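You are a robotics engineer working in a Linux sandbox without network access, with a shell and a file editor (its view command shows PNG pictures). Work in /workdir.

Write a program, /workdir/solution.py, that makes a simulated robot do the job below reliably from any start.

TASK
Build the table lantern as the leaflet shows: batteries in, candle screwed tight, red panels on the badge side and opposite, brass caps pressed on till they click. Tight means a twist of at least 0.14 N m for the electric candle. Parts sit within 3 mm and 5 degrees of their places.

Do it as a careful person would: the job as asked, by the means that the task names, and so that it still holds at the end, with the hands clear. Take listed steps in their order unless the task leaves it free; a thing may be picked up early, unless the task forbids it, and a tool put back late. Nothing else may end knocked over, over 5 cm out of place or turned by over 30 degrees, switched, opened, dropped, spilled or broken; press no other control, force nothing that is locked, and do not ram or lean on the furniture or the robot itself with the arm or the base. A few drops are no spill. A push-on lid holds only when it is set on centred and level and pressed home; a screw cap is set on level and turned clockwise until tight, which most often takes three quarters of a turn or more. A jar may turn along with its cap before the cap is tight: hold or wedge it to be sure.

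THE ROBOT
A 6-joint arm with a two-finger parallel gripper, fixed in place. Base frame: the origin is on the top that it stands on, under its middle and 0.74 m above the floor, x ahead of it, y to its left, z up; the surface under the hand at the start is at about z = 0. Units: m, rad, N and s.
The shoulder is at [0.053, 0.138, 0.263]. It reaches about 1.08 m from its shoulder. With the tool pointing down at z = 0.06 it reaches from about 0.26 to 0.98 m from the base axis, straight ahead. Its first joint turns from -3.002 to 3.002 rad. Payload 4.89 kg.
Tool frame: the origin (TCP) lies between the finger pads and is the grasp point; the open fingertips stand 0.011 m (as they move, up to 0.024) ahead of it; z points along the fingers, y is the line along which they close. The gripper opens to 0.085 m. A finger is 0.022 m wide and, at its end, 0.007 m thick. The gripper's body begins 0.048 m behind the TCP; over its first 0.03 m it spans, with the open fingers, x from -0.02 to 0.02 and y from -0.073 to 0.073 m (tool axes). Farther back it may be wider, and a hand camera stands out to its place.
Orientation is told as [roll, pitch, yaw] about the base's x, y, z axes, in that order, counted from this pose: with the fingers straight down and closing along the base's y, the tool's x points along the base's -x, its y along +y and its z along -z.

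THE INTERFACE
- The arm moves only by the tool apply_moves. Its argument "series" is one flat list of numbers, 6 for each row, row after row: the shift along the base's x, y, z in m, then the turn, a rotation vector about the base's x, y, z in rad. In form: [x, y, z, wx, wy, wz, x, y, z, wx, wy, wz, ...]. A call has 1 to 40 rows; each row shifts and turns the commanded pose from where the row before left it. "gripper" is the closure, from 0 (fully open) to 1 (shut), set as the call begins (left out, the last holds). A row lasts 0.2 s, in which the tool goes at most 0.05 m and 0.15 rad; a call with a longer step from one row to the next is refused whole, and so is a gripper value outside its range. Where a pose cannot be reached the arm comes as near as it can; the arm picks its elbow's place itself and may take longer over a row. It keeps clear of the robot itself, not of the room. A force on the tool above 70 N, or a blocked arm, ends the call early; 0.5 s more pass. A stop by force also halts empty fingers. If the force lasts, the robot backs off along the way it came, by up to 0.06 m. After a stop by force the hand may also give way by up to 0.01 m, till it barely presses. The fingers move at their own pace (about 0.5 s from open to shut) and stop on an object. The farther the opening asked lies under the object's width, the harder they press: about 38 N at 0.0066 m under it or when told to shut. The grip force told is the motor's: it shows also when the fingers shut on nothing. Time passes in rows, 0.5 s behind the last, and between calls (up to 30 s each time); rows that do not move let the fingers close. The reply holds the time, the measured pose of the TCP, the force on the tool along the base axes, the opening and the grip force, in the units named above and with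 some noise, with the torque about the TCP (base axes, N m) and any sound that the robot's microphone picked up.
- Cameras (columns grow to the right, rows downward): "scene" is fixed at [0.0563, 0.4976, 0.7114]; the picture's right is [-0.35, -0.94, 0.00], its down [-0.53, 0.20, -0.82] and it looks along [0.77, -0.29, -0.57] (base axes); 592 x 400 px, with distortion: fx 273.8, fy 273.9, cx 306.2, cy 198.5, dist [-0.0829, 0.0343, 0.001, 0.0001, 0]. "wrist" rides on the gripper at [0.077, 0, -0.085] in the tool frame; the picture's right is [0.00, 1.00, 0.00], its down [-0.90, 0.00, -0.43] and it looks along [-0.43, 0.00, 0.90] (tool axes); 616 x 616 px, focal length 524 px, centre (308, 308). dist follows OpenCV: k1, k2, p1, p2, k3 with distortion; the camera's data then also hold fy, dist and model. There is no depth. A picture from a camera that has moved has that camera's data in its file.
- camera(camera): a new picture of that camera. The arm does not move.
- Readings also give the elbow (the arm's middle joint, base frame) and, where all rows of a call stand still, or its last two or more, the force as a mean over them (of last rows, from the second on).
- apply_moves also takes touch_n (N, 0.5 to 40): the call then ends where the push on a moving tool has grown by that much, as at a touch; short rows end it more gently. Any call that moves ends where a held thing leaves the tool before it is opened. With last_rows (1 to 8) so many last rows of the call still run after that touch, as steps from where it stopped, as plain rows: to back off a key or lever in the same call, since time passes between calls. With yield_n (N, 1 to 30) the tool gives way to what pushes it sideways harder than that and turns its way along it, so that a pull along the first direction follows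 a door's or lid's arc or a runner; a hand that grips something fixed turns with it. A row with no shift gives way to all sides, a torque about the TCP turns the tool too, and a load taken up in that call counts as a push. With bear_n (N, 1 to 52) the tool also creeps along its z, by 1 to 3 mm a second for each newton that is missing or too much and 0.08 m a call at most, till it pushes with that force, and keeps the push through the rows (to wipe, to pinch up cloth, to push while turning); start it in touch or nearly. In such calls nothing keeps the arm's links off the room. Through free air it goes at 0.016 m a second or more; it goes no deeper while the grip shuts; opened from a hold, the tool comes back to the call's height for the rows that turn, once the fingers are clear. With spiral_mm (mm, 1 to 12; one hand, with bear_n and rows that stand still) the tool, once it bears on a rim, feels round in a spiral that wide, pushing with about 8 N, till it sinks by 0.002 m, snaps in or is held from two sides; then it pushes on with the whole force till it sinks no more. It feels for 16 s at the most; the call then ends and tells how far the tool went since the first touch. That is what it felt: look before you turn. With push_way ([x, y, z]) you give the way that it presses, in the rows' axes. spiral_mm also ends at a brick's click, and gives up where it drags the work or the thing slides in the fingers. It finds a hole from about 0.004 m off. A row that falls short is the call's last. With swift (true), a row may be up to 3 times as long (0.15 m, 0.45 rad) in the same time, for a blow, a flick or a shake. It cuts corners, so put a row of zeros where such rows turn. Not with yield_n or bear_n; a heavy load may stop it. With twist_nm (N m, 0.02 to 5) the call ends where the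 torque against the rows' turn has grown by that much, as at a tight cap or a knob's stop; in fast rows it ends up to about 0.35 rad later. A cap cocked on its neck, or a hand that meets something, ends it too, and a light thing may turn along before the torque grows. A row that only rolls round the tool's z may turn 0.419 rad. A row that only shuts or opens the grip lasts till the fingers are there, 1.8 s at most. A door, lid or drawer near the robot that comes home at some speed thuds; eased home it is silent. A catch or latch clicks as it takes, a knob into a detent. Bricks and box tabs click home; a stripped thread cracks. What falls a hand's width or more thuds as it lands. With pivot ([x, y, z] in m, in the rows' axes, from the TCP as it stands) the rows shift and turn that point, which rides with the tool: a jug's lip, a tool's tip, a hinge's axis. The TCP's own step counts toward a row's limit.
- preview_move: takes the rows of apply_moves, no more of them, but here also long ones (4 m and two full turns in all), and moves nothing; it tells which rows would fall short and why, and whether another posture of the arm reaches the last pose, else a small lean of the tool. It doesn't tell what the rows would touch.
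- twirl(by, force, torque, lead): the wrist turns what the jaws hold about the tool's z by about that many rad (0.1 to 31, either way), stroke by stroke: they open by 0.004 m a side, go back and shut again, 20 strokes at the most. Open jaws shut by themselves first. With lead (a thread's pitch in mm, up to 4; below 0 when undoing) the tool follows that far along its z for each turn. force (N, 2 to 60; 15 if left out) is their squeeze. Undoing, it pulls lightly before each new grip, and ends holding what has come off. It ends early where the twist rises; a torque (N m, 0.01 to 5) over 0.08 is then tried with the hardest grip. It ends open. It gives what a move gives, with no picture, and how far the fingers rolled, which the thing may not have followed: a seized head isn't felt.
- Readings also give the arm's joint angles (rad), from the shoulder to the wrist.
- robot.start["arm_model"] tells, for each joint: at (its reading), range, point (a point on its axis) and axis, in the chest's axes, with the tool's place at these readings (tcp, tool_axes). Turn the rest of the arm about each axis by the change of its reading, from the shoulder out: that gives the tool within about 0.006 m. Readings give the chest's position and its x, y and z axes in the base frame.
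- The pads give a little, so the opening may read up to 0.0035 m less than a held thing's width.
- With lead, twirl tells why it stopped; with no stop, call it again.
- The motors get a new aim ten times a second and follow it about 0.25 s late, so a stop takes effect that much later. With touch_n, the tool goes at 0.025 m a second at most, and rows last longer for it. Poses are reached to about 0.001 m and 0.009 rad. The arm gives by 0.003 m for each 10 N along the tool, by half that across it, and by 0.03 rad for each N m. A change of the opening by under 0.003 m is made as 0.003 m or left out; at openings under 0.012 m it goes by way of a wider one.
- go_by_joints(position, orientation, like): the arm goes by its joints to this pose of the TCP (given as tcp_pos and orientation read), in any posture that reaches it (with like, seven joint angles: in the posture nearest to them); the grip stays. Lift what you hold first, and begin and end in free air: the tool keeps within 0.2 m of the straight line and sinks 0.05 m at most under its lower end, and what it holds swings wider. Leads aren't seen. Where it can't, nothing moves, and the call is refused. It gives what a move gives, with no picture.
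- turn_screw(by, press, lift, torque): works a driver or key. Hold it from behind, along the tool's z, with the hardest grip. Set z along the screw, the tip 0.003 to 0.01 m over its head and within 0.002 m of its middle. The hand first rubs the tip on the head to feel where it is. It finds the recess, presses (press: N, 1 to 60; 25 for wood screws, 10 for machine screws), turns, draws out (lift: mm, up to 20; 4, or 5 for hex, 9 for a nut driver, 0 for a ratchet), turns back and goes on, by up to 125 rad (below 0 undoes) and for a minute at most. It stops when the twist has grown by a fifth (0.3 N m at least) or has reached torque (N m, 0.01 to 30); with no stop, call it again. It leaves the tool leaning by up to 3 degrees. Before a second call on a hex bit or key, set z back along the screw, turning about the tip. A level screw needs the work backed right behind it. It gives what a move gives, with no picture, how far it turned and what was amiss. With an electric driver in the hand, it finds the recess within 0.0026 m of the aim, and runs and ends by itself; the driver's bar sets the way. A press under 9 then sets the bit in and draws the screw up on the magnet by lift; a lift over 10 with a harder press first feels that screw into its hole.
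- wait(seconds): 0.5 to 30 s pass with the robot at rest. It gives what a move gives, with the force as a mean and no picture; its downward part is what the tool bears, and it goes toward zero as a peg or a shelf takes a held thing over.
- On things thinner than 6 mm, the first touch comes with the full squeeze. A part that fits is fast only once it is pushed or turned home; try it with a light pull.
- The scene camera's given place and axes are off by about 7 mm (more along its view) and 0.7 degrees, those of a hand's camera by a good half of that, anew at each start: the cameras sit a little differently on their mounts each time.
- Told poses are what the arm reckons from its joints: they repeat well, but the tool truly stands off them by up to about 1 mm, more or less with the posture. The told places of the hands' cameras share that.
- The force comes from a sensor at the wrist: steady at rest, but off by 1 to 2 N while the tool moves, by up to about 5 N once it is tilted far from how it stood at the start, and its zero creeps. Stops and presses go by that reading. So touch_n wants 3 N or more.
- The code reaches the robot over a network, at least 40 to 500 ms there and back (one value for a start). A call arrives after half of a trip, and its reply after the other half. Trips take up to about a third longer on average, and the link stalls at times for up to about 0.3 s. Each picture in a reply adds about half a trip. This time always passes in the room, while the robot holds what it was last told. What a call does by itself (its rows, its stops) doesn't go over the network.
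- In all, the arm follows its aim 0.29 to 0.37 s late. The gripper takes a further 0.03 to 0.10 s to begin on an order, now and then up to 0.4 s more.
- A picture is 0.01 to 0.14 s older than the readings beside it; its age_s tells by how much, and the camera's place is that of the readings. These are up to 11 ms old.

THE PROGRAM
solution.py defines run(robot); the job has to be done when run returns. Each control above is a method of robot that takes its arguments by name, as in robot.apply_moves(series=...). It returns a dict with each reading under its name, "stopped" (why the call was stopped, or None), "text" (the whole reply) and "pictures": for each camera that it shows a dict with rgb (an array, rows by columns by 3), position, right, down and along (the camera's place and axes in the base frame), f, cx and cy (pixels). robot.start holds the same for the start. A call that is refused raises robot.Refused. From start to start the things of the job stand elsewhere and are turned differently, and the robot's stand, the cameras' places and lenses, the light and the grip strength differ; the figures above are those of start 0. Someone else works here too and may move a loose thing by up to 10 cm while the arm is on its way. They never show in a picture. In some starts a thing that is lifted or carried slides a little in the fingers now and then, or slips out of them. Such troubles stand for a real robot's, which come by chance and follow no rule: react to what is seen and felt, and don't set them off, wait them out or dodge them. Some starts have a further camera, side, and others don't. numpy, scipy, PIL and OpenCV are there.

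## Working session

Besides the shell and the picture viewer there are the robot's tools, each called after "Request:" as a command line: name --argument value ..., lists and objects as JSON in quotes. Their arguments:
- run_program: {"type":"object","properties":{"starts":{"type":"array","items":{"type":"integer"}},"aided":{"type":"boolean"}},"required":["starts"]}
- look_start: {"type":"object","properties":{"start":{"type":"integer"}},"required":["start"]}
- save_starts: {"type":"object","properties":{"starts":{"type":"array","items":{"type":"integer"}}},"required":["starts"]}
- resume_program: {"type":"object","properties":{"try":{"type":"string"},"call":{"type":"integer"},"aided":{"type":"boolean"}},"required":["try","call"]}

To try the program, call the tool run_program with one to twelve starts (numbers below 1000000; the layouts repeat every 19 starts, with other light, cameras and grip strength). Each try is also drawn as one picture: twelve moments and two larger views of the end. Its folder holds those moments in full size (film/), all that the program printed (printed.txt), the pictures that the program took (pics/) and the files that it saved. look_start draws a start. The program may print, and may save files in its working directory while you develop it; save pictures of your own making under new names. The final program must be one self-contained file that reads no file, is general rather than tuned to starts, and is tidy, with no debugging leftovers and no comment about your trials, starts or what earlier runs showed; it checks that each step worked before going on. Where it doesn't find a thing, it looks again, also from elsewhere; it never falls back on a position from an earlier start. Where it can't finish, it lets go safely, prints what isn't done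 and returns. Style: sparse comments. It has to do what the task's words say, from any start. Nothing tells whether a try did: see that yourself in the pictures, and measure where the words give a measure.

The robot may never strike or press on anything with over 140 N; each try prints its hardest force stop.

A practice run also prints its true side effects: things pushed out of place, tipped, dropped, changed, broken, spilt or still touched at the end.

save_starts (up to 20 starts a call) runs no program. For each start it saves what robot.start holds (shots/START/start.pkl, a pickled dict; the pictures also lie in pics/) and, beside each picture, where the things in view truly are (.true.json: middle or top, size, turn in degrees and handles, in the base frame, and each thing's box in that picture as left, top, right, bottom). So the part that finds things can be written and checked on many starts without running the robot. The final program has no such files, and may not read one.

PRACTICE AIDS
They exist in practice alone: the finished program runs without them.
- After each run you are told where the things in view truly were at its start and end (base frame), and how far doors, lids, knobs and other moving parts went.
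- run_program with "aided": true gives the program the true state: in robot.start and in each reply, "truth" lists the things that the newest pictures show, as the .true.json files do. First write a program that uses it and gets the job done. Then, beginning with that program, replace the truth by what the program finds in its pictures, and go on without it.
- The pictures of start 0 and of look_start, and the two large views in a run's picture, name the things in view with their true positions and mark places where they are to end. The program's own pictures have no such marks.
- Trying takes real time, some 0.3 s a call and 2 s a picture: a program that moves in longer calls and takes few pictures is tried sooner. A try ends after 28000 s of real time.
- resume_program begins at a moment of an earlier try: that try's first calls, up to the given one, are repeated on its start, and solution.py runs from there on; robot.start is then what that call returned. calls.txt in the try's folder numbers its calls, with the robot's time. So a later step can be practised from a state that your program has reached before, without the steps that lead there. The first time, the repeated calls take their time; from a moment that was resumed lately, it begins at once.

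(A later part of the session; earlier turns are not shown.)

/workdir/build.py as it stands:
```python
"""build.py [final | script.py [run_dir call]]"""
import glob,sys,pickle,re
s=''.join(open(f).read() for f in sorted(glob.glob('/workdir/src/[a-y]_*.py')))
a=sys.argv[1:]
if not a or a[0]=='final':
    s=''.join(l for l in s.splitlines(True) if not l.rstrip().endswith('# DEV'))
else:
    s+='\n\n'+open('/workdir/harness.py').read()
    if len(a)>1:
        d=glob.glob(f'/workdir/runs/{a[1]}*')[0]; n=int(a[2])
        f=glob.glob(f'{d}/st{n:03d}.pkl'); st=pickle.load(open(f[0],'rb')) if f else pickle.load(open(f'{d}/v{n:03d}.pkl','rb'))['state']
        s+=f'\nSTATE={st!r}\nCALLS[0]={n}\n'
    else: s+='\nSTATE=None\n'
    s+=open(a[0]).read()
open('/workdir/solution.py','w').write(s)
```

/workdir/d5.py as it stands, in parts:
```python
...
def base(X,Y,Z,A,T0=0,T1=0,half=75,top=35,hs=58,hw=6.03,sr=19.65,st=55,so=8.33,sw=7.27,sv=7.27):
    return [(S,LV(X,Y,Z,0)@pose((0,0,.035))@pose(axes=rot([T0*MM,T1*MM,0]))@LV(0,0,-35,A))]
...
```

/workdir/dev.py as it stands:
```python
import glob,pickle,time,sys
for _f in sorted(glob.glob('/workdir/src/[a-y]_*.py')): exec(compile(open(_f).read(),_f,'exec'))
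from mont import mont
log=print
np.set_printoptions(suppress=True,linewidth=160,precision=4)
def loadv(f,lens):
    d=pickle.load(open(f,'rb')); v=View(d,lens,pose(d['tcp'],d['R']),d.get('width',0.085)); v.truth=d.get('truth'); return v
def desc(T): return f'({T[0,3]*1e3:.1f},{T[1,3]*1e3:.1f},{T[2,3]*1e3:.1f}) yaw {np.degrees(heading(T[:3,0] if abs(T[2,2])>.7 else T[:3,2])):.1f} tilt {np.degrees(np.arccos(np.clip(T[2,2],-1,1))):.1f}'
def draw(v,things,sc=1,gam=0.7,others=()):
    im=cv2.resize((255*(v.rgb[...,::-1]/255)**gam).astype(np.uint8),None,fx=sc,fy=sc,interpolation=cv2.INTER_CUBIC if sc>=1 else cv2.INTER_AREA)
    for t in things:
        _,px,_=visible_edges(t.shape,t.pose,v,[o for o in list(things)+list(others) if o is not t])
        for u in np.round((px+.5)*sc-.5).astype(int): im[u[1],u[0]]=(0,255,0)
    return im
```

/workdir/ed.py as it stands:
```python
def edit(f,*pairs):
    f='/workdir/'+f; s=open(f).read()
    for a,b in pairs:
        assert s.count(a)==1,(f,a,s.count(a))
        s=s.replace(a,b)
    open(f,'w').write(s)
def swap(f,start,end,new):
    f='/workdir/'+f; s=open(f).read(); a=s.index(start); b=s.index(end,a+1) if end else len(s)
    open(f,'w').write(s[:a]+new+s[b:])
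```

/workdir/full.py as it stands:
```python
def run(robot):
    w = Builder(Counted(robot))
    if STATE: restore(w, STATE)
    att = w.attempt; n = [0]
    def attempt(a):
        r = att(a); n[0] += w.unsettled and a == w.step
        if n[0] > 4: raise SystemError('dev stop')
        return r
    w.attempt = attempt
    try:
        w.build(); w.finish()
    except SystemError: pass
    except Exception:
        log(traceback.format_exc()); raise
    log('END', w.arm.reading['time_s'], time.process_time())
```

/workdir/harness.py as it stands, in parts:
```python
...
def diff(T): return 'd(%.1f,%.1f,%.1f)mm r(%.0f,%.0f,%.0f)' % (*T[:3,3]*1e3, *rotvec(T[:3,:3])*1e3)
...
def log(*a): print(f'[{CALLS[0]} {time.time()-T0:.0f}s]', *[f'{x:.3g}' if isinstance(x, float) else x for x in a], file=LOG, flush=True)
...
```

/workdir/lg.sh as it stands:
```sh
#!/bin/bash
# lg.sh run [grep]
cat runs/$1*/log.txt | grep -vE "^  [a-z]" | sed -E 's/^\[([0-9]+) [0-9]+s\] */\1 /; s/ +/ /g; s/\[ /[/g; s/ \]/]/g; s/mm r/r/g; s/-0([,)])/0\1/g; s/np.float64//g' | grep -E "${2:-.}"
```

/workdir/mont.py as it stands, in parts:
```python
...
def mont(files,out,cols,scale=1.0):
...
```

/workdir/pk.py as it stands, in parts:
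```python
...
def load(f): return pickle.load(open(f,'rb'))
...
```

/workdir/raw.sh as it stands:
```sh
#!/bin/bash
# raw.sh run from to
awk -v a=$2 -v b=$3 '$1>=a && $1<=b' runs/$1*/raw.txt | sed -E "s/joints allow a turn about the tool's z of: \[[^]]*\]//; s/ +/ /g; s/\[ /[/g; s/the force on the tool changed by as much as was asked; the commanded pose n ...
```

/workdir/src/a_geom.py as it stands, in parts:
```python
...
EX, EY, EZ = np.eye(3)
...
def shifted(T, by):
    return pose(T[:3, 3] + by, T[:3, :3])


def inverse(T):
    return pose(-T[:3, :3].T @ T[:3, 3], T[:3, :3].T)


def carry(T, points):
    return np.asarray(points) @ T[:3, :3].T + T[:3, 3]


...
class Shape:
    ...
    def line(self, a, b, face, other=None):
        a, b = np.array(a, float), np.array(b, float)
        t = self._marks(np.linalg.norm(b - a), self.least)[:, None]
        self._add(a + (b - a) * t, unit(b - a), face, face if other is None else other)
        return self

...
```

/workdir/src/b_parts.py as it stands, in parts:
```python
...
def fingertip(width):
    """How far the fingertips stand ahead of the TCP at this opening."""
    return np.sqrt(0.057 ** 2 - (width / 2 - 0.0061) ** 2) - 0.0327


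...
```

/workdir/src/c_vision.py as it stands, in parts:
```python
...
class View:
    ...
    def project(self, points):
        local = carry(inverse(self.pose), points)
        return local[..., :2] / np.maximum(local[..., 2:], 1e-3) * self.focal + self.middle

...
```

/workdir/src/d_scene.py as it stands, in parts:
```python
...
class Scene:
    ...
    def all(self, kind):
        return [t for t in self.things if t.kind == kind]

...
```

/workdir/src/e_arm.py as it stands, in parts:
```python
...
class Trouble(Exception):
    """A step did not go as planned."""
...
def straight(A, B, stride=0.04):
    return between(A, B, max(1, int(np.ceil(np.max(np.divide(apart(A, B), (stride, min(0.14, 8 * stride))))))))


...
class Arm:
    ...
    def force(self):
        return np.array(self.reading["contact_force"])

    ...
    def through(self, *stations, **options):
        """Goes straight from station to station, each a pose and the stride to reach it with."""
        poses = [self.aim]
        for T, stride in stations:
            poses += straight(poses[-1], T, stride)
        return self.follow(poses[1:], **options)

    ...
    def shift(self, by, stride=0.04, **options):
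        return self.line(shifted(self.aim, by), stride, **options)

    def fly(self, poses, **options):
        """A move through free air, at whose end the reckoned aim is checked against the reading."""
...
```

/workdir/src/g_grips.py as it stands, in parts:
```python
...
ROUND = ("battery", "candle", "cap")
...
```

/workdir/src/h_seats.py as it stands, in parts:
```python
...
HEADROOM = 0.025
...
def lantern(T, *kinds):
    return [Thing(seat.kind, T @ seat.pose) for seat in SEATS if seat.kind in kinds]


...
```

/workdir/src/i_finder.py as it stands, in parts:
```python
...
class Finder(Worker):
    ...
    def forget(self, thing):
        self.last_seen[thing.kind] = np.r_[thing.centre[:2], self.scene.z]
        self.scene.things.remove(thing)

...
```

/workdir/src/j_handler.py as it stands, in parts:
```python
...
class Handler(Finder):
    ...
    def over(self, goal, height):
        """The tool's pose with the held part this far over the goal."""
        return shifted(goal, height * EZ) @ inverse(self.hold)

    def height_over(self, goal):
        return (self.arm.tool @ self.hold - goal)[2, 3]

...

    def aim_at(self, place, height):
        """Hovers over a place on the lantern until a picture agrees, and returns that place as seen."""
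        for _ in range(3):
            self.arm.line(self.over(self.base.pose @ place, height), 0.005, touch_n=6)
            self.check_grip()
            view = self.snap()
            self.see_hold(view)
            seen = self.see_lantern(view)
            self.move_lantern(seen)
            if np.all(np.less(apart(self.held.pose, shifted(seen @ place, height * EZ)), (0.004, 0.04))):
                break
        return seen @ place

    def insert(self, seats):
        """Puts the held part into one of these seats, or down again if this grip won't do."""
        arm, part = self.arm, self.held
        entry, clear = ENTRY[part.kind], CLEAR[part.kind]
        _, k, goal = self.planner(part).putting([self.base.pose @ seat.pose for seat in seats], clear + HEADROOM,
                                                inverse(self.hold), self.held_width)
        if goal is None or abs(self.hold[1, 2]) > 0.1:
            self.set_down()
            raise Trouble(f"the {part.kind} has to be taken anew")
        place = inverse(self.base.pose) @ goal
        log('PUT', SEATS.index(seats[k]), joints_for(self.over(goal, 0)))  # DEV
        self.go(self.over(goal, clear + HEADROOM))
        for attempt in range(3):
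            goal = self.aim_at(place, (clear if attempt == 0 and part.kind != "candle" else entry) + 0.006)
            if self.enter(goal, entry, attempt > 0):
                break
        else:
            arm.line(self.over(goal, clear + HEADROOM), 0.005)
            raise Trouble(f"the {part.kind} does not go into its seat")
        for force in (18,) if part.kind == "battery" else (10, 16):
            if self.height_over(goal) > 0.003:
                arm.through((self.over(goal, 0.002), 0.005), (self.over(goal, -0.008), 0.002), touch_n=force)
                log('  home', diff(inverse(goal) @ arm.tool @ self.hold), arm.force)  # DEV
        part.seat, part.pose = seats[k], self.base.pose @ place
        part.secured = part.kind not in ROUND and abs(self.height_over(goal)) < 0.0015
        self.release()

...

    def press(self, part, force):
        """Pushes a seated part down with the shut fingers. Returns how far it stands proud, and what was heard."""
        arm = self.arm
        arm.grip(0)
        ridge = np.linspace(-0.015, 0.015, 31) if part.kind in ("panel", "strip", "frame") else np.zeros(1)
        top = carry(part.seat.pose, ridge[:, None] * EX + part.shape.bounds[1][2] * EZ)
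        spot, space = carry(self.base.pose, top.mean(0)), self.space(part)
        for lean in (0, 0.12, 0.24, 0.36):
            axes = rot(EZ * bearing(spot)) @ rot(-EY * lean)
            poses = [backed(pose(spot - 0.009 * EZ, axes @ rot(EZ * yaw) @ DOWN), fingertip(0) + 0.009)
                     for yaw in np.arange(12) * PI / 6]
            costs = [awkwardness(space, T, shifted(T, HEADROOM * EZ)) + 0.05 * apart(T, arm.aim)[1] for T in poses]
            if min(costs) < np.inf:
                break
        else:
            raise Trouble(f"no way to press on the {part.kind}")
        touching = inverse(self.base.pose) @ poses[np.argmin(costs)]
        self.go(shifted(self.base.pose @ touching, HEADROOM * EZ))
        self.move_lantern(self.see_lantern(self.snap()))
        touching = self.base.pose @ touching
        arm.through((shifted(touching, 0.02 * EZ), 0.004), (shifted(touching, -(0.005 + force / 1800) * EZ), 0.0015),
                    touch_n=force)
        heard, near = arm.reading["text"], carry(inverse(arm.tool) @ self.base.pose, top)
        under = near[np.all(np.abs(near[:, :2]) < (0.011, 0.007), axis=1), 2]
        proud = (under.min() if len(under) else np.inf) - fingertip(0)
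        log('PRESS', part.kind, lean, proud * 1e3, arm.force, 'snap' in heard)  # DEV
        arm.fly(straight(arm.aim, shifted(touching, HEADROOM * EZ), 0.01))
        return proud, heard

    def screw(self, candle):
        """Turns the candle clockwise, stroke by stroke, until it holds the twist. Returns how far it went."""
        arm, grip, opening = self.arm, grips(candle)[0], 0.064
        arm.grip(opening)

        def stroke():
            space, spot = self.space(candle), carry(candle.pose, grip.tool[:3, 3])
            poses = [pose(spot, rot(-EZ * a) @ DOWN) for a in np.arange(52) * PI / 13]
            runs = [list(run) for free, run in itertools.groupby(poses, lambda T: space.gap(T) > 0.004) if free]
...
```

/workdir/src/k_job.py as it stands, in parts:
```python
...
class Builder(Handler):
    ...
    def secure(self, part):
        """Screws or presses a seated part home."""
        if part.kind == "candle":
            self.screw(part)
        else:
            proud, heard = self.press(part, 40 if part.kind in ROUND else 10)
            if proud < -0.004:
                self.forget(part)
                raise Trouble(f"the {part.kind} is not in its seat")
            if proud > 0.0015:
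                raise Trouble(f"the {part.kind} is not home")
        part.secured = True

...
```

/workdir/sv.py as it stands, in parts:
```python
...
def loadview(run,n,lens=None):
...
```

Request:
resume_program --try "018_start22" --call 53 --aided true

```text
start 22: the program ran to its end; ended at 226 s after 54 calls; force stops 1, the hardest at 70 N; side effects: none; picture: runs/021_start22/film.png
truly, at the start (base frame, m): lantern base middle [0.66, -0.329, 0.048], turned 171.0 degrees; lantern battery middle [0.545, -0.209, 0.045], turned 152.0 degrees; lantern battery middle [0.847, -0.224, 0.045], turned -47.0 degrees; grooved post middle [0.59, -0.148, 0.122], turned 90.0 degrees; grooved post middle [0.59, -0.092, 0.122], turned 180.0 degrees; grooved post middle [0.59, -0.038, 0.122], turned 90.0 degrees; grooved post middle [0.59, 0.017, 0.122], turned 0.0 degrees; red paper panel middle [0.63, -0.665, 0.08], turned -180.0 degrees; lattice strip middle [0.795, -0.663, 0.043], turned -180.0 degrees; blue paper panel middle [0.63, -0.61, 0.08], turned -180.0 degrees; lattice strip middle [0.795, -0.608, 0.043], turned -180.0 degrees; red paper panel middle [0.63, -0.555, 0.08], turned -180.0 degrees; lattice strip middle [0.795, -0.553, 0.043], turned -180.0 degrees; blue paper panel middle [0.63, -0.495, 0.08], turned -180.0 degrees; lattice strip middle [0.795, -0.498, 0.043], turned -180.0 degrees; lantern top frame middle [0.764, -0.026, 0.045], turned 97.0 degrees
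truly, at the end (base frame, m): lantern base middle [0.66, -0.329, 0.048], turned 171.0 degrees; lantern battery middle [0.669, -0.33, 0.095], turned 125.0 degrees; red paper panel middle [0.63, -0.665, 0.08], turned -180.0 degrees; lattice strip middle [0.795, -0.663, 0.043], turned -180.0 degrees; blue paper panel middle [0.63, -0.61, 0.08], turned -180.0 degrees; lattice strip middle [0.795, -0.608, 0.043], turned -180.0 degrees; red paper panel middle [0.63, -0.555, 0.08], turned -180.0 degrees; lattice strip middle [0.795, -0.553, 0.043], turned -180.0 degrees; blue paper panel middle [0.63, -0.495, 0.08], turned -180.0 degrees; lattice strip middle [0.795, -0.498, 0.043], turned -180.0 degrees; lantern top frame middle [0.764, -0.026, 0.045], turned 97.0 degrees; electric candle middle [0.636, 0.145, 0.044], turned 4.0 degrees; corner cap middle [0.822, -0.3, 0.029], turned -25.0 degrees; lantern leaflet middle [0.375, -0.409, 0.153], turned 96.0 degrees
```

```bash
cd /workdir; ./lg.sh 021 | cut -c1-190
```

```text
54 hold d(0.4,0.2,0.1)r(3,3,0) 0.652 107 | slid d(-0.5,0.1,1.6)r(1,12,0) 0.673 109
54 lantern d(-0.1,-0.1,-0.3)r(0,0,0) 0.877 167
57 [-0.52 0.01 17.35] [([0.669, -0.33, 0.098], 0, [0.072, 0.123])]
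59 open [0.62 -0.21 17.35] [([0.669, -0.33, 0.098], 0, [0.072, 0.123])]
64 step [-0.3 -0.1 0.1] [0.21 -0.09 16.85] [-2.7 1.4 9.8] [0.21 -0.09 16.75] [([0.669, -0.33, 0.097], 1, [0.071, 0.122])]
70 step [-1.1 -1.7 0.7] [0.14 -0.64 11.24] [-3.3 0.6 11.9] [0.14 -0.64 11.24] [([0.669, -0.33, 0.096], 0, [0.071, 0.121])]
76 step [2. -4.1 0.9] [0.38 -0.72 5.65] [-3.6 0.9 13.] [0.38 -0.72 5.65] [([0.669, -0.33, 0.096], 0, [0.07, 0.121])]
82 step [-0.1 -3.5 1.1] [0.82 -0.57 0.24] [-4.4 -1.6 13.3] [0.82 -0.57 0.14] [([0.669, -0.329, 0.096], 1, [0.07, 0.121])]
88 step [-0.9 -3. 0.7] [1.2 -0.87 -6.15] [-5. 0. 14.1] [1.39 -0.86 -6.15] [([0.669, -0.329, 0.095], 0, [0.07, 0.121])]
94 step [-1.9 -0.1 4.8] [0.2 -1.09 -9.75] [-6.6 0.8 17.6] [0.2 -1.15 -9.85] [([0.669, -0.329, 0.095], 0, [0.07, 0.121])]
100 step [-4.2 0.9 17.7] [-0.26 -0.82 -9.55] [-8.7 4.1 32.5] [-0.26 -0.82 -9.55] [([0.669, -0.33, 0.095], 0, [0.07, 0.12])]
106 step [-0.9 0.1 3.2] [-0.29 -0.62 -9.55] [-4.5 3.7 15.] [-0.18 -0.62 -9.55] [([0.669, -0.33, 0.095], 1, [0.07, 0.121])]
```

```bash
cd /workdir && cat > t9.py <<'E'
import pickle,glob
for f in sorted(glob.glob('runs/00[89]*/v*.pkl')+glob.glob('runs/01[0-3]*/v*.pkl')):
    d=pickle.load(open(f,'rb'))
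    b=[(t['centre'],t['tilt'],t['foot_top_z']) for t in d['truth'] or [] if 'battery' in t['name'] and .6<t['centre'][0]<.7]
    if b: print(f[5:8],f[-7:-4],b)
E
python3 t9.py; ./raw.sh 009 66 72 | cut -c1-420; ./raw.sh 010 46 47;  ./raw.sh 010 61 62; ls runs/010*/film | head -20
```

```text
008 045 [([0.668, -0.331, 0.103], 0, [0.078, 0.129])]
008 055 [([0.669, -0.331, 0.097], 0, [0.072, 0.123])]
66 1 [0. 0. -3. ] {} t 119.4 [668.8 -330.4 139.7] [0.002,-0.007,1.806] F [0.1,0.6,-0.7] M [-0.1,0.02,0.01] w 0.0136 30.5| 
67 3 [0. 0. 0. ] {'bear_n': 15,'spiral_mm': 3} t 137.2 [669.1 -328.4 125.6] [0.003,0.0,1.806] F [0.4,-2.1,6.0] M [-0.16,0.05,-0.03] w 0.0136 30.4| mean force: [-1.1,-0.34,6.92] the tool went since the first touch: [0.0,0.0021,-0.01]
68 2 [0. 0. 0. ] {} t 138.4 [669.1 -328.4 125.6] [0.003,0.0,1.806] F [0.0,-2.3,5.9] M [-0.11,0.02,-0.02] w 0.0136 30.9| mean force: [0.16,-2.12,6.0] 
69 5 [0. 0. 25. ] {} t 140.4 [668.7 -326.8 147. ] [-0.002,-0.009,1.806] F [0.3,0.2,-12.1] M [-0.02,0.03,-0.02] w 0.0136 30.8| 
70 1 [0.47 -1.07 -11.1 4.59 -1.98 1.09] {} t 141.7 [669.3 -328.1 136.3] [-0.002,-0.011,1.813] F [0.5,0.6,-10.1] M [0.05,0.08,-0.02] w 0.0136 30.5| 
71 3 [0. 0. 0. ] {'bear_n': 15,'spiral_mm': 3} t 160.8 [666.7 -328.4 130.1] [-0.009,-0.005,1.806] F [2.9,-2.6,-2.8] M [-0.22,-0.09,0.03] w 0.0136 30.7| mean force: [0.51,-0.27,-3.58] the tool went since the first touch: [-0.0026,-0.0007,0.0027]
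72 2 [0. 0. 0. ] {} t 162.2 [666.7 -328.3 130.1] [-0.009,-0.005,1.806] F [2.9,-2.8,-3.1] M [-0.17,-0.1,0.02] w 0.0136 30.8| mean force: [2.91,-2.7,-2.91] 
46 9 [-0.8 0.4 -14.93 -0.96 -14.79 -0.16] {'touch_n': 10} t 101.3 [667.8 -331. 123.1] [-0.002,0.007,2.988] F [1.2,-0.1,-3.4] M [-0.13,0.02,0.01] w 0.0136 30.6 stopped in row 9: TOUCH 
47 7 [0. 0. -30.13 ] {'touch_n': 35} t 103.5 [669. -330.9 105.9] [-0.002,0.014,2.988] F [-1.7,3.2,22.4] M [0.06,-0.08,0.04] w 0.0136 30.6| 
61 8 [-0.39 0.02 -15. 0.17 7.62 0.23] {'touch_n': 10} t 136.4 [651.4 -328.3 126.3] [0.0,-0.01,2.992] F [1.4,0.9,8.9] M [0.12,0.02,0.03] w 0.014 30.5| 
62 7 [0. 0. -31. ] {'touch_n': 35} t 138.7 [652.6 -328.4 102.3] [0.002,-0.007,2.992] F [1.2,3.3,22.2] M [0.09,0.15,0.01] w 0.014 31.1| 
00_75s.png
01_87s.png
02_104s.png
03_117s.png
04_132s.png
05_153s.png
06_162s.png
07_181s.png
08_203s.png
09_229s.png
10_255s.png
11_276s.png
```

```bash
cd /workdir && ls runs/010*/v*.pkl | xargs -n1 basename | tr '\n' ' '; ls runs/021*/film; cat > t9.py <<'E'
from sv import *
ims=[]
for run,n in (('010',60),('010',76),('010',91),('021',106),('018',53),('017',32)):
    v=loadview(run,n); b=v.things[0]
    c=v.project(carry(b.pose,(0,0,.065))); sc=420/160
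    im=draw(v,[b]+lantern(b.pose,'battery')*(run!='018')*(run!='017'),sc)
    x0,y0=np.clip(((c-80)*sc).astype(int),0,im.shape[0]-420); ims.append(im[y0:y0+420,x0:x0+420])
mont(ims,'v/a.png',3,1)
E
python3 t9.py
```

```text
v038.pkl v045.pkl v050.pkl v053.pkl v060.pkl v065.pkl v069.pkl v076.pkl v081.pkl v084.pkl v091.pkl v096.pkl v099.pkl v106.pkl v111.pkl v114.pkl v125.pkl v130.pkl 00_157s.png
01_167s.png
02_167s.png
03_176s.png
04_185s.png
05_185s.png
06_195s.png
07_195s.png
08_206s.png
09_218s.png
10_218s.png
11_226s.png
```

View /workdir/v/a.png

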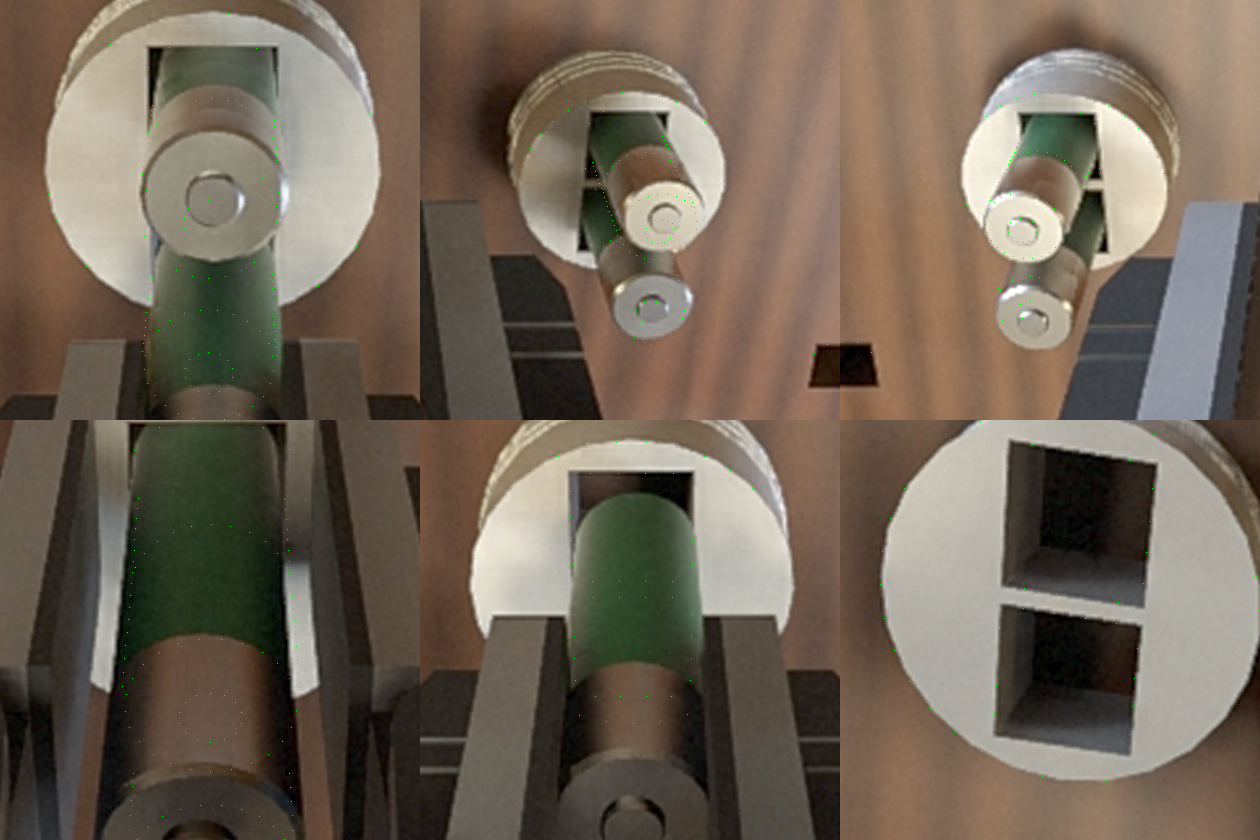

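```bash
cd /workdir && ./raw.sh 021 55 82 | cut -c1-200; ./raw.sh 021 97 99 | cut -c1-300
```

```text
55 1 [-0.66 1.31 -2.14 -2.04 3.67 -1.51] {} t 159.5 [667.7 -329.9 133.3] [0.007,-0.002,2.985] F [0.2,0.2,-0.3] M [-0.03,0.03,0.01] w 0.0136 30.4| 
56 15 [0. 0. -14. ] {'touch_n': 7} t 162.9 [668.1 -330. 126.4] [0.007,-0.002,2.985] F [-0.7,0.3,0.3] M [-0.11,-0.12,0.01] w 0.0136 30.7 stopped in row 13: TOUCH 
58 2 [0. 0. 0. ] {'gripper': 0.7647058823529411} t 165.0 [667. -329.6 126.4] [0.007,-0.002,2.985] F [-0.3,0.0,0.4] M [-0.01,-0.05,0.0] w 0.0203 0.1| mean force: [-0.4,0.03,0.17] 
60 1 [0. 0. 0.07 ] {} t 166.8 [667. -329.6 126.4] [0.007,-0.002,2.985] F [-0.1,-0.2,0.1] M [0.01,-0.02,0.0] w 0.0203 0.1| 
61 2 [0. 0. 0. ] {'gripper': 1.0} t 168.3 [667.1 -329.6 126.4] [0.007,-0.002,2.985] F [-0.3,-0.1,0.1] M [0.0,-0.04,0.03] w 0.0136 30.7| mean force: [-0.3,-0.2,0.25] 
62 5 [0. 0. -6. ] {} t 170.2 [667.5 -329.8 125.9] [0.007,-0.004,2.985] F [-2.7,1.4,9.8] M [0.08,0.01,0.01] w 0.0136 30.6| 
63 2 [0. 0. 0. ] {'gripper': 0.7647058823529411} t 172.2 [667.5 -329.8 125.8] [0.007,-0.004,2.985] F [-0.5,-0.1,0.1] M [0.01,-0.06,0.02] w 0.0203 0.1| mean force: [-0.33,-0.14,-0.03] 
66 1 [-0.23 0.61 -0.1 4.56 0.61 -1.04] {} t 174.1 [667.7 -329.1 120.6] [-0.004,-0.009,2.985] F [-0.6,0.3,0.6] M [-0.05,-0.08,0.01] w 0.0203 0.1| 
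67 2 [0. 0. 0. ] {'gripper': 1.0} t 175.7 [667.7 -329.6 120.8] [0.002,-0.01,2.985] F [-1.1,-1.7,0.7] M [-0.21,-0.04,-0.01] w 0.0136 30.7| mean force: [-0.84,-1.07,0.75] 
68 5 [0. 0. -6. ] {} t 177.6 [667.9 -329.8 120.3] [-0.002,-0.01,2.985] F [-3.3,0.6,11.9] M [-0.03,0.07,0.0] w 0.0136 30.7| 
69 2 [0. 0. 0. ] {'gripper': 0.7647058823529411} t 179.5 [667.9 -329.8 120.3] [-0.002,-0.01,2.985] F [-0.4,0.3,0.2] M [-0.05,-0.06,0.01] w 0.0203 0.1| mean force: [-0.37,0.01,0.24] 
72 1 [-0.63 0.61 -0. -5.26 -3.91 -0.99] {} t 181.7 [667.1 -328.6 114.8] [0.0,-0.002,2.984] F [-0.2,0.0,0.2] M [-0.02,-0.02,0.01] w 0.0203 0.0| 
73 2 [0. 0. 0. ] {'gripper': 1.0} t 183.2 [666.8 -328.9 115. ] [0.009,0.002,2.983] F [2.0,-4.1,0.9] M [-0.2,-0.11,0.0] w 0.0136 30.6| mean force: [0.0,-2.09,0.66] 
74 5 [0. 0. -6. ] {} t 185.1 [667.3 -329.3 114.7] [0.004,-0.002,2.984] F [-3.6,0.9,13.0] M [0.01,0.06,0.02] w 0.0136 30.3| 
75 2 [0. 0. 0. ] {'gripper': 0.7647058823529411} t 187.1 [667.3 -329.3 114.7] [0.004,-0.002,2.984] F [-0.4,0.2,0.6] M [-0.03,-0.05,0.02] w 0.0203 0.0| mean force: [-0.25,-0.02,0.67] 
78 1 [-0.03 0.11 0. 1.92 3.05 -0.03] {} t 189.1 [667. -328.4 108.9] [0.004,-0.002,2.984] F [0.5,-1.1,-0.7] M [0.14,0.07,0.01] w 0.0203 0.1| 
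79 2 [0. 0. 0. ] {'gripper': 1.0} t 190.6 [667.3 -329.2 109.3] [0.007,-0.011,2.983] F [-0.1,-3.5,1.1] M [-0.02,0.09,-0.02] w 0.0136 31.2| mean force: [0.18,-2.74,0.55] 
80 5 [0. 0. -6. ] {} t 192.5 [667.4 -329.3 109.3] [0.007,-0.012,2.984] F [-4.4,-1.6,13.3] M [0.13,0.18,-0.01] w 0.0136 31.0| 
81 2 [0. 0. 0. ] {'gripper': 0.7647058823529411} t 194.4 [667.4 -329.3 109.2] [0.007,-0.012,2.984] F [0.3,-0.7,0.3] M [0.1,0.05,-0.01] w 0.0203 0.0| mean force: [0.42,-0.96,0.38] 
97 2 [0. 0. 0. ] {'gripper': 1.0} t 213.4 [667.9 -329.4 99.6] [0.0,-0.004,2.986] F [-4.2,0.9,17.7] M [0.07,-0.13,-0.01] w 0.0136 30.9| mean force: [-5.27,1.1,18.19] 
98 5 [0. 0. -6. ] {} t 215.4 [667.8 -329.5 99.5] [0.0,0.0,2.986] F [-8.7,4.1,32.5] M [0.54,-0.09,0.01] w 0.0136 30.4| 
99 2 [0. 0. 0. ] {'gripper': 0.7647058823529411} t 217.7 [667.8 -329.5 99.5] [0.0,0.0,2.986] F [-0.2,-0.2,-0.2] M [0.01,-0.02,0.01] w 0.0203 0.0| mean force: [-0.24,-0.23,-0.3] 
```

```bash
cd /workdir && python3 - <<'E'
from ed import *
edit('src/j_handler.py',('''        for force in (18,) if part.kind == "battery" else (10, 16):
            if self.height_over(goal) > 0.003:
                arm.through((self.over(goal, 0.002), 0.005), (self.over(goal, -0.008), 0.002), touch_n=force)
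                log('  home', diff(inverse(goal) @ arm.tool @ self.hold), arm.force)  # DEV
''','''        if part.kind != "battery" and self.height_over(goal) > 0.003:
            arm.through((self.over(goal, 0.002), 0.005), (self.over(goal, -0.008), 0.002), touch_n=10)
            log('  home', diff(inverse(goal) @ arm.tool @ self.hold), arm.force)  # DEV
        if self.height_over(goal) > 0.003:
            self.push(self.over(goal, 0), 30 if part.kind == "battery" else 12, lambda: self.height_over(goal) < 0.001)
'''),
('''    def aim_at(self''','''    def push(self, target, limit, arrived):
        """Bears down by steps, steering against the arm's sideways give, until arrived() or the force limit."""
        arm, idle = self.arm, self.arm.force[2]
        for _ in range(80):
            if arrived() or arm.force[2] - idle > limit:
                break
            if arm.shift(np.r_[0.6 * (target - arm.tool)[:2, 3], -0.0025]):
                break
            log('    push', (arm.tool - target)[:3, 3] * 1e3, arm.force)  # DEV
        done = arrived()
        arm.line(arm.tool, 0.005)
        return done

    def aim_at(self'''),
('''    def press(self, part, force):
        """Pushes a seated part down with the shut fingers. Returns how far it stands proud, and what was heard."""''','''    def press(self, part):
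        """Pushes a seated part home with the shut fingers."""'''))
swap('src/j_handler.py','        arm.through((shifted(touching, 0.02 * EZ)','    def screw(','''
        def proud():
            near = carry(inverse(arm.tool) @ self.base.pose, top)
            return near[np.all(np.abs(near[:, :2]) < (0.011, 0.007), axis=1), 2].min(initial=1) - fingertip(0)

        def home():
            return "snap" in arm.reading["text"] or "click" in arm.reading["text"] if part.kind == "cap" else proud() < 0.001

        arm.through((shifted(touching, 0.015 * EZ), 0.004), (shifted(touching, -0.008 * EZ), 0.0015), touch_n=4)
        log('PRESS', part.kind, lean, proud() * 1e3)  # DEV
        present = proud() > -0.004
        done = present and (home() or self.push(touching, 50 if part.kind in ROUND else 12, home) or proud() < 0.0008)
        log('  pressed', done, proud() * 1e3)  # DEV
        arm.fly(straight(arm.aim, shifted(touching, HEADROOM * EZ), 0.01))
        if not present:
            self.forget(part)
        if not done:
            raise Trouble(f"the {part.kind} is not home")

''')
swap('src/k_job.py','            proud, heard','        part.secured = True','            self.press(part)\n')
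E
python3 build.py full.py 017 44
```

```text
(no output)
```

Request:
resume_program --try "017_start22" --call 44

```text
start 22: the program ran to its end; ended at 834 s after 298 calls; force stops 0; side effects: none; picture: runs/022_start22/film.png
truly, at the start (base frame, m): lantern base middle [0.66, -0.329, 0.048], turned 171.0 degrees; lantern battery middle [0.545, -0.209, 0.045], turned 152.0 degrees; lantern battery middle [0.847, -0.224, 0.045], turned -47.0 degrees; grooved post middle [0.59, -0.148, 0.122], turned 90.0 degrees; grooved post middle [0.59, -0.092, 0.122], turned 180.0 degrees; grooved post middle [0.59, -0.038, 0.122], turned 90.0 degrees; grooved post middle [0.59, 0.017, 0.122], turned 0.0 degrees; red paper panel middle [0.63, -0.665, 0.08], turned -180.0 degrees; lattice strip middle [0.795, -0.663, 0.043], turned -180.0 degrees; blue paper panel middle [0.63, -0.61, 0.08], turned -180.0 degrees; lattice strip middle [0.795, -0.608, 0.043], turned -180.0 degrees; red paper panel middle [0.63, -0.555, 0.08], turned -180.0 degrees; lattice strip middle [0.795, -0.553, 0.043], turned -180.0 degrees; blue paper panel middle [0.63, -0.495, 0.08], turned -180.0 degrees; lattice strip middle [0.795, -0.498, 0.043], turned -180.0 degrees; lantern top frame middle [0.764, -0.026, 0.045], turned 97.0 degrees
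truly, at the end (base frame, m): lantern base middle [0.66, -0.329, 0.048], turned 171.0 degrees; grooved post middle [0.708, -0.395, 0.131], turned 81.0 degrees; grooved post middle [0.593, -0.377, 0.131], turned -8.0 degrees; red paper panel middle [0.651, -0.386, 0.111], turned -9.0 degrees; lattice strip middle [0.795, -0.663, 0.043], turned -180.0 degrees; blue paper panel middle [0.718, -0.338, 0.111], turned 81.0 degrees; lattice strip middle [0.795, -0.608, 0.043], turned -180.0 degrees; red paper panel middle [0.669, -0.271, 0.111], turned 171.0 degrees; lattice strip middle [0.795, -0.553, 0.043], turned -180.0 degrees; blue paper panel middle [0.631, -0.492, 0.08], turned 180.0 degrees; lattice strip middle [0.795, -0.498, 0.043], turned -180.0 degrees; lantern top frame middle [0.764, -0.026, 0.045], turned 97.0 degrees; electric candle middle [0.66, -0.329, 0.103], turned 17.0 degrees; lantern leaflet middle [0.35, -0.478, 0.153], turned 119.0 degrees
setback: stopped in row 14: the held thing left the tool; the commanded pose is now the measured one
setback: the battery slipped out of the fingers
setback: the panel slipped out of the fingers
setback: a panel is not to be found
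setback: a panel is not to be found
setback: the panel is not where it was
```

```bash
cd /workdir; ./lg.sh 022 | cut -c1-120 | head -130
```

```text
44 TAKE battery (846.9,-224.0,20.0) yaw -0.0 tilt 0.0 0 [-0.44 1. 1.04 2.04 1.57 -0.44]
47 confirm d(-0.1,0.3,0.0)r(0,0,0) 0.725 122
49 gripped 0.0136 d(-0.4,-0.2,-0.6)r(-2,0,2) [-0.6 0.1 0.8] 30.6
50 PUT 0 [-0.69 0.69 1.55 2.23 1.57 2.6]
51 SETBACK stopped in row 14: the held thing left the tool; the commanded pose is now the measured one
51 SETBACK the battery slipped out of the fingers
55 search battery [('(776.6,-260.2,27.1) yaw 138.4 tilt 90.0', 0.65), ('(776.6,-260.2,27.1) yaw 138.4 tilt 90.0', 0.65),
55 TAKE battery (544.4,-209.3,20.0) yaw -0.0 tilt 0.0 0 [-0.66 0.47 2.08 2.55 1.57 -0.66]
58 confirm d(0.4,-0.1,0.0)r(0,0,0) 0.745 121
60 gripped 0.014 d(-0.4,-0.2,-0.3)r(2,3,0) [0.1 -0.4 0.1] 30.6
61 PUT 0 [-0.69 0.69 1.55 2.24 1.57 2.6]
64 hold d(-0.3,0.2,0.1)r(-1,1,0) 0.686 106 | slid d(-1.0,0.2,1.3)r(-1,11,0) 0.73 107
64 lantern d(-0.1,0.1,-0.2)r(0,0,0) 0.874 166
65 enter d(0.1,0.4,15.4)r(-2,1,-4) [-0.4 -0.7 -0.6]
66 push [-0.11 -0.32 15.39] [-2.8 -1.9 4.5]
67 push [-0.11 -0.32 15.39] [-3.9 -1.6 8.2]
68 push [0.19 -0.22 14.49] [-4.8 0.1 13.]
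69 push [0.89 0.08 13.99] [-3.8 0.5 15.5]
70 push [0.69 -0.52 12.49] [-2.8 1.3 17.8]
71 push [0.69 -0.22 10.89] [-1.5 -1.2 17.9]
72 push [0.49 -0.22 7.99] [-0.8 0.5 18.1]
73 push [0.49 -0.02 5.49] [-1. -0.6 17.9]
74 push [0.09 -0.32 2.29] [-0.5 0.9 17.3]
75 push [0.49 -0.02 0.59] [-1.2 -0.9 17.4]
81 lantern d(0.0,0.2,-0.2)r(0,0,1) 0.757 264
82 PRESS battery 0 0.7
82 pressed True 0.7
83 SLIDE leaflet (470.5,-398.2,20.0) yaw 96.3 tilt 0.0 (434.0,-432.4,20.0) yaw 118.6 tilt 0.0
87 gripped 0.0028 d(-0.1,-1.0,0.4)r(-1,-2,0) [-1. -1.3 -0.8] 26.9
88 slid (433.5,-430.3,20.0) yaw 118.8 tilt 0.0 [-1.6 -0.8 -0.5]
90 TAKE battery (776.6,-260.2,27.1) yaw 138.4 tilt 90.0 0.385 [-0.5 0.81 1.59 2.56 1.61 0.22]
93 confirm d(0.0,0.4,0.5)r(1,0,0) 0.589 124
95 gripped 0.0136 d(0.1,1.1,0.4)r(-2,2,1) [-0.5 -0.4 -0.3] 30.8
96 DOWN (484.9,-330.0,27.1) yaw 0.0 tilt 90.0
100 TAKE battery (484.9,-330.0,27.1) yaw 0.0 tilt 90.0 1.3 [-0.69 0.79 1.53 1.86 1.92 -0.61]
103 confirm d(0.0,3.7,0.5)r(4,0,0) 0.591 121
105 gripped 0.014 d(-0.4,0.4,-0.0)r(4,3,-2) [0.6 1.6 0.3] 30.8
106 PUT 1 [-0.72 0.85 2.13 3.97 1.54 -0.02]
109 hold d(0.5,-0.5,0.1)r(-1,-11,2) 0.615 89 | slid d(1.8,-0.5,0.5)r(-1,-81,1) 0.623 90
109 lantern d(-0.2,-0.1,-0.1)r(0,0,1) 0.742 172
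110 enter d(0.2,-0.1,16.3)r(0,-2,0) [0.1 -1.5 -1.9]
111 push [-0.12 -0.03 16.25] [-1. -0.6 2.1]
112 push [-0.22 -0.03 16.05] [-1.3 -0.4 6.4]
113 push [0.48 -0.23 15.35] [-2.2 -1.7 13.]
114 push [0.48 -0.23 14.25] [-1.9 -1.8 15.3]
115 push [-0.22 0.27 13.15] [-1.1 -1.5 16.9]
116 push [0.08 -0.43 11.05] [-1.2 -1.6 17.7]
117 push [0.38 0.17 8.25] [-0.5 -2.2 17.3]
118 push [-0.02 0.07 5.75] [0.6 -2.1 17.2]
119 push [0.18 -0.33 3.75] [-0.3 -1.2 19.9]
120 push [-0.32 0.47 1.85] [-0.6 -1.7 19.7]
121 push [0.18 0.17 -0.75] [-0.3 -1. 20.3]
127 lantern d(-0.0,-0.2,-0.1)r(0,0,-1) 0.591 371
128 PRESS battery 0 12.1
129 push [0.36 0.07 11.9] [1.9 1.5 6.1]
130 push [0.26 0.07 11.8] [0.9 1.1 10.7]
131 push [0.26 -0.33 11.5] [-0.1 1.5 15.2]
132 push [0.66 -1.03 11.3] [0.1 1.5 18.4]
133 push [0.26 -0.83 10.4] [0.2 -0.5 23.2]
134 push [0.36 -0.73 8.3] [0.5 -0.8 22.7]
135 push [-0.04 0.47 5.3] [0.9 -0.5 23.6]
136 push [0.36 -0.13 2.6] [-0.1 -0.7 22.3]
137 push [-0.24 0.37 0.4] [0.8 -0.3 22.5]
138 pressed True 0.701
139 TAKE candle (587.7,141.9,44.0) yaw 4.0 tilt 90.0 0.433 [0.03 1.11 0.96 1.09 1.6 -0.02]
142 confirm d(0.0,0.2,1.0)r(-3,0,0) 0.666 131
144 gripped 0.0479 d(-0.2,0.3,-0.5)r(-5,1,-1) [3.1 1.7 1.1] 30.3
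145 PUT 2 [-0.57 0.94 1.03 1.48 1.93 2.56]
148 hold d(0.0,0.2,0.7)r(-6,-3,4) 0.605 121 | slid d(-0.2,0.2,1.0)r(-5,1,4) 0.612 121
148 lantern d(0.4,-0.1,-0.3)r(0,0,1) 0.829 100
149 enter d(-0.2,0.1,0.7)r(1,1,-1) [1.4 1.4 -0.3]
155 lantern d(-0.4,0.3,-0.2)r(0,0,-1) 0.782 334
157 gripped 0.0479 d(-0.1,-0.0,-1.2)r(-4,1,0) [-0.3 -0.2 1.6] 30.8
158 SCREW 5.8 0.02 [-0.7 0.3 -1.2]
162 SCREW 11.6 0.03 [-0.5 0.2 0.6]
167 twist 12.3 0.17
168 twist 12.4 0.2
168 SCREW 12.4 0.2 [-0.2 -1. -0.2]
170 TAKE post (589.9,-147.3,24.7) yaw 89.8 tilt 0.1 0.000227 [-0.52 0.31 1.94 2.25 1.57 1.06]
173 confirm d(-0.3,0.1,-0.0)r(1,1,0) 0.749 145
175 gripped 0.0178 d(-0.1,-0.5,-0.6)r(-1,-1,0) [-0.4 -0.3 0.4] 31
176 PUT 6 [-0.73 0.73 1.22 1.96 1.57 1.]
179 hold d(0.1,-0.1,-0.0)r(1,-2,0) 0.773 121 | slid d(0.3,-0.1,-0.2)r(1,-3,0) 0.775 121
179 lantern d(0.5,-0.3,0.1)r(0,0,0) 0.736 220
180 enter d(0.2,-0.0,9.9)r(-2,1,-4) [0.3 -0.9 -1.1]
181 home d(-0.2,-0.6,-0.5)r(-2,1,-4) [0. -0.5 0.1]
183 TAKE post (589.8,-92.6,24.7) yaw 179.9 tilt 0.1 0.000848 [-0.42 0.28 1.98 2.26 1.57 1.15]
186 confirm d(-0.2,0.4,-0.0)r(2,0,0) 0.829 100
188 gripped 0.0178 d(0.4,0.1,-0.5)r(4,0,2) [0. 0.1 -0.1] 30.8
189 PUT 3 [-0.59 0.65 1.37 2.02 1.57 1.14]
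192 hold d(-0.3,-0.0,-0.1)r(-1,0,0) 0.81 76 | slid d(-0.1,0.0,-0.2)r(-1,0,0) 0.811 76
192 lantern d(-0.3,-0.1,-0.0)r(0,0,0) 0.839 179
193 enter d(0.1,-0.5,9.0)r(-2,-1,1) [0. -0.6 -0.7]
194 home d(0.0,-0.2,-0.3)r(-2,-1,1) [-0.1 0.1 0.2]
196 TAKE post (589.9,-37.5,24.9) yaw 89.8 tilt 0.0 0.000765 [-0.33 0.27 2. 2.26 1.57 -1.89]
199 confirm d(-0.3,0.1,-0.0)r(-1,0,2) 0.68 100
201 gripped 0.0178 d(-0.9,0.5,-0.2)r(0,2,-2) [-0.3 -0.8 -0.1] 30.9
202 PUT 5 [-0.82 0.51 1.61 2.11 1.57 -0.66]
205 hold d(-0.5,0.4,0.1)r(-1,-3,0) 0.759 89 | slid d(-0.6,0.4,0.3)r(-1,-3,0) 0.765 89
205 lantern d(0.2,0.1,-0.0)r(0,0,0) 0.799 178
206 enter d(-0.3,0.6,9.8)r(1,1,3) [-0.3 0. -1.1]
207 home d(-0.2,0.5,-0.1)r(1,1,3) [-0.4 0.6 -0.1]
209 TAKE post (589.8,17.4,24.7) yaw -0.0 tilt 0.1 0.000171 [-0.22 0.27 2. 2.26 1.57 -0.22]
212 confirm d(0.0,-0.1,0.0)r(0,0,1) 0.762 100
214 gripped 0.0178 d(0.2,0.7,0.1)r(-2,-1,4) [-0.2 0.2 0.] 30.8
215 PUT 4 [-0.67 0.42 1.75 2.17 1.57 1.06]
218 hold d(0.9,-0.1,0.2)r(1,-11,0) 0.757 76 | slid d(0.1,-0.1,1.2)r(1,-7,0) 0.788 76
218 lantern d(-0.0,-0.2,-0.1)r(0,0,1) 0.822 202
219 enter d(-1.0,-0.2,8.2)r(1,1,1) [-0.1 -0.7 -0.5]
220 home d(-0.7,-0.2,0.9)r(-1,1,1) [0.2 -0.8 0.5]
222 TAKE panel (630.0,-662.8,24.1) yaw 179.9 tilt 2.6 0.0461 [-1.02 1.15 0.55 1.66 1.55 2.12]
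225 confirm d(0.0,-0.2,-0.1)r(-1,0,2) 0.856 120
227 gripped 0.0049 d(-0.2,-0.3,-1.0)r(2,0,2) [-0.4 0. 0.2] 28.8
228 PUT 9 [-0.77 0.63 1.45 2.08 1.57 -0.61]
231 hold d(-0.5,-0.1,0.1)r(1,-2,-1) 0.862 119 | slid d(-0.5,-0.1,0.1)r(1,-2,-1) 0.862 119
231 lantern d(-0.0,0.3,-0.0)r(0,0,1) 0.745 663
232 enter d(-0.2,0.3,138.4)r(1,-1,-3) [-0.6 -0.1 -0.2]
233 home d(0.2,0.1,-0.2)r(1,-1,-3) [-0.2 0.3 0.6]
235 TAKE panel (630.3,-608.9,24.1) yaw -179.9 tilt 2.1 0.0362 [-0.99 1. 0.86 1.82 1.55 2.15]
238 confirm d(0.4,-1.1,-0.0)r(-10,0,-1) 0.793 120
240 gripped 0.0049 d(0.2,-0.4,-0.6)r(-1,-5,-3) [0.5 -0.5 -0.5] 28.3
241 PUT 10 [-0.66 0.7 1.32 2.03 1.57 -2.08]
245 hold d(-0.1,0.1,0.3)r(1,-5,1) 0.889 114 | slid d(-0.1,0.1,0.4)r(1,-5,1) 0.898 114
245 lantern d(-0.1,0.1,0.0)r(0,0,-2) 0.765 697
246 enter d(0.3,-0.2,137.5)r(-1,4,3) [0. -0.2 0.3]
247 home d(0.3,-0.5,-0.4)r(-3,0,3) [-0.5 -0.4 0.4]
249 TAKE panel (630.1,-552.5,24.1) yaw -179.9 tilt 2.8 0.0489 [-0.95 0.89 1.06 1.91 1.54 2.19]
252 confirm d(0.1,0.1,-0.1)r(2,0,-1) 0.791 120
254 gripped 0.0049 d(-0.1,-0.3,-0.4)r(-3,1,-1) [-0.4 -0.1 -0.1] 28.5
255 PUT 7 [-0.62 0.55 1.59 2.14 1.57 2.68]
```

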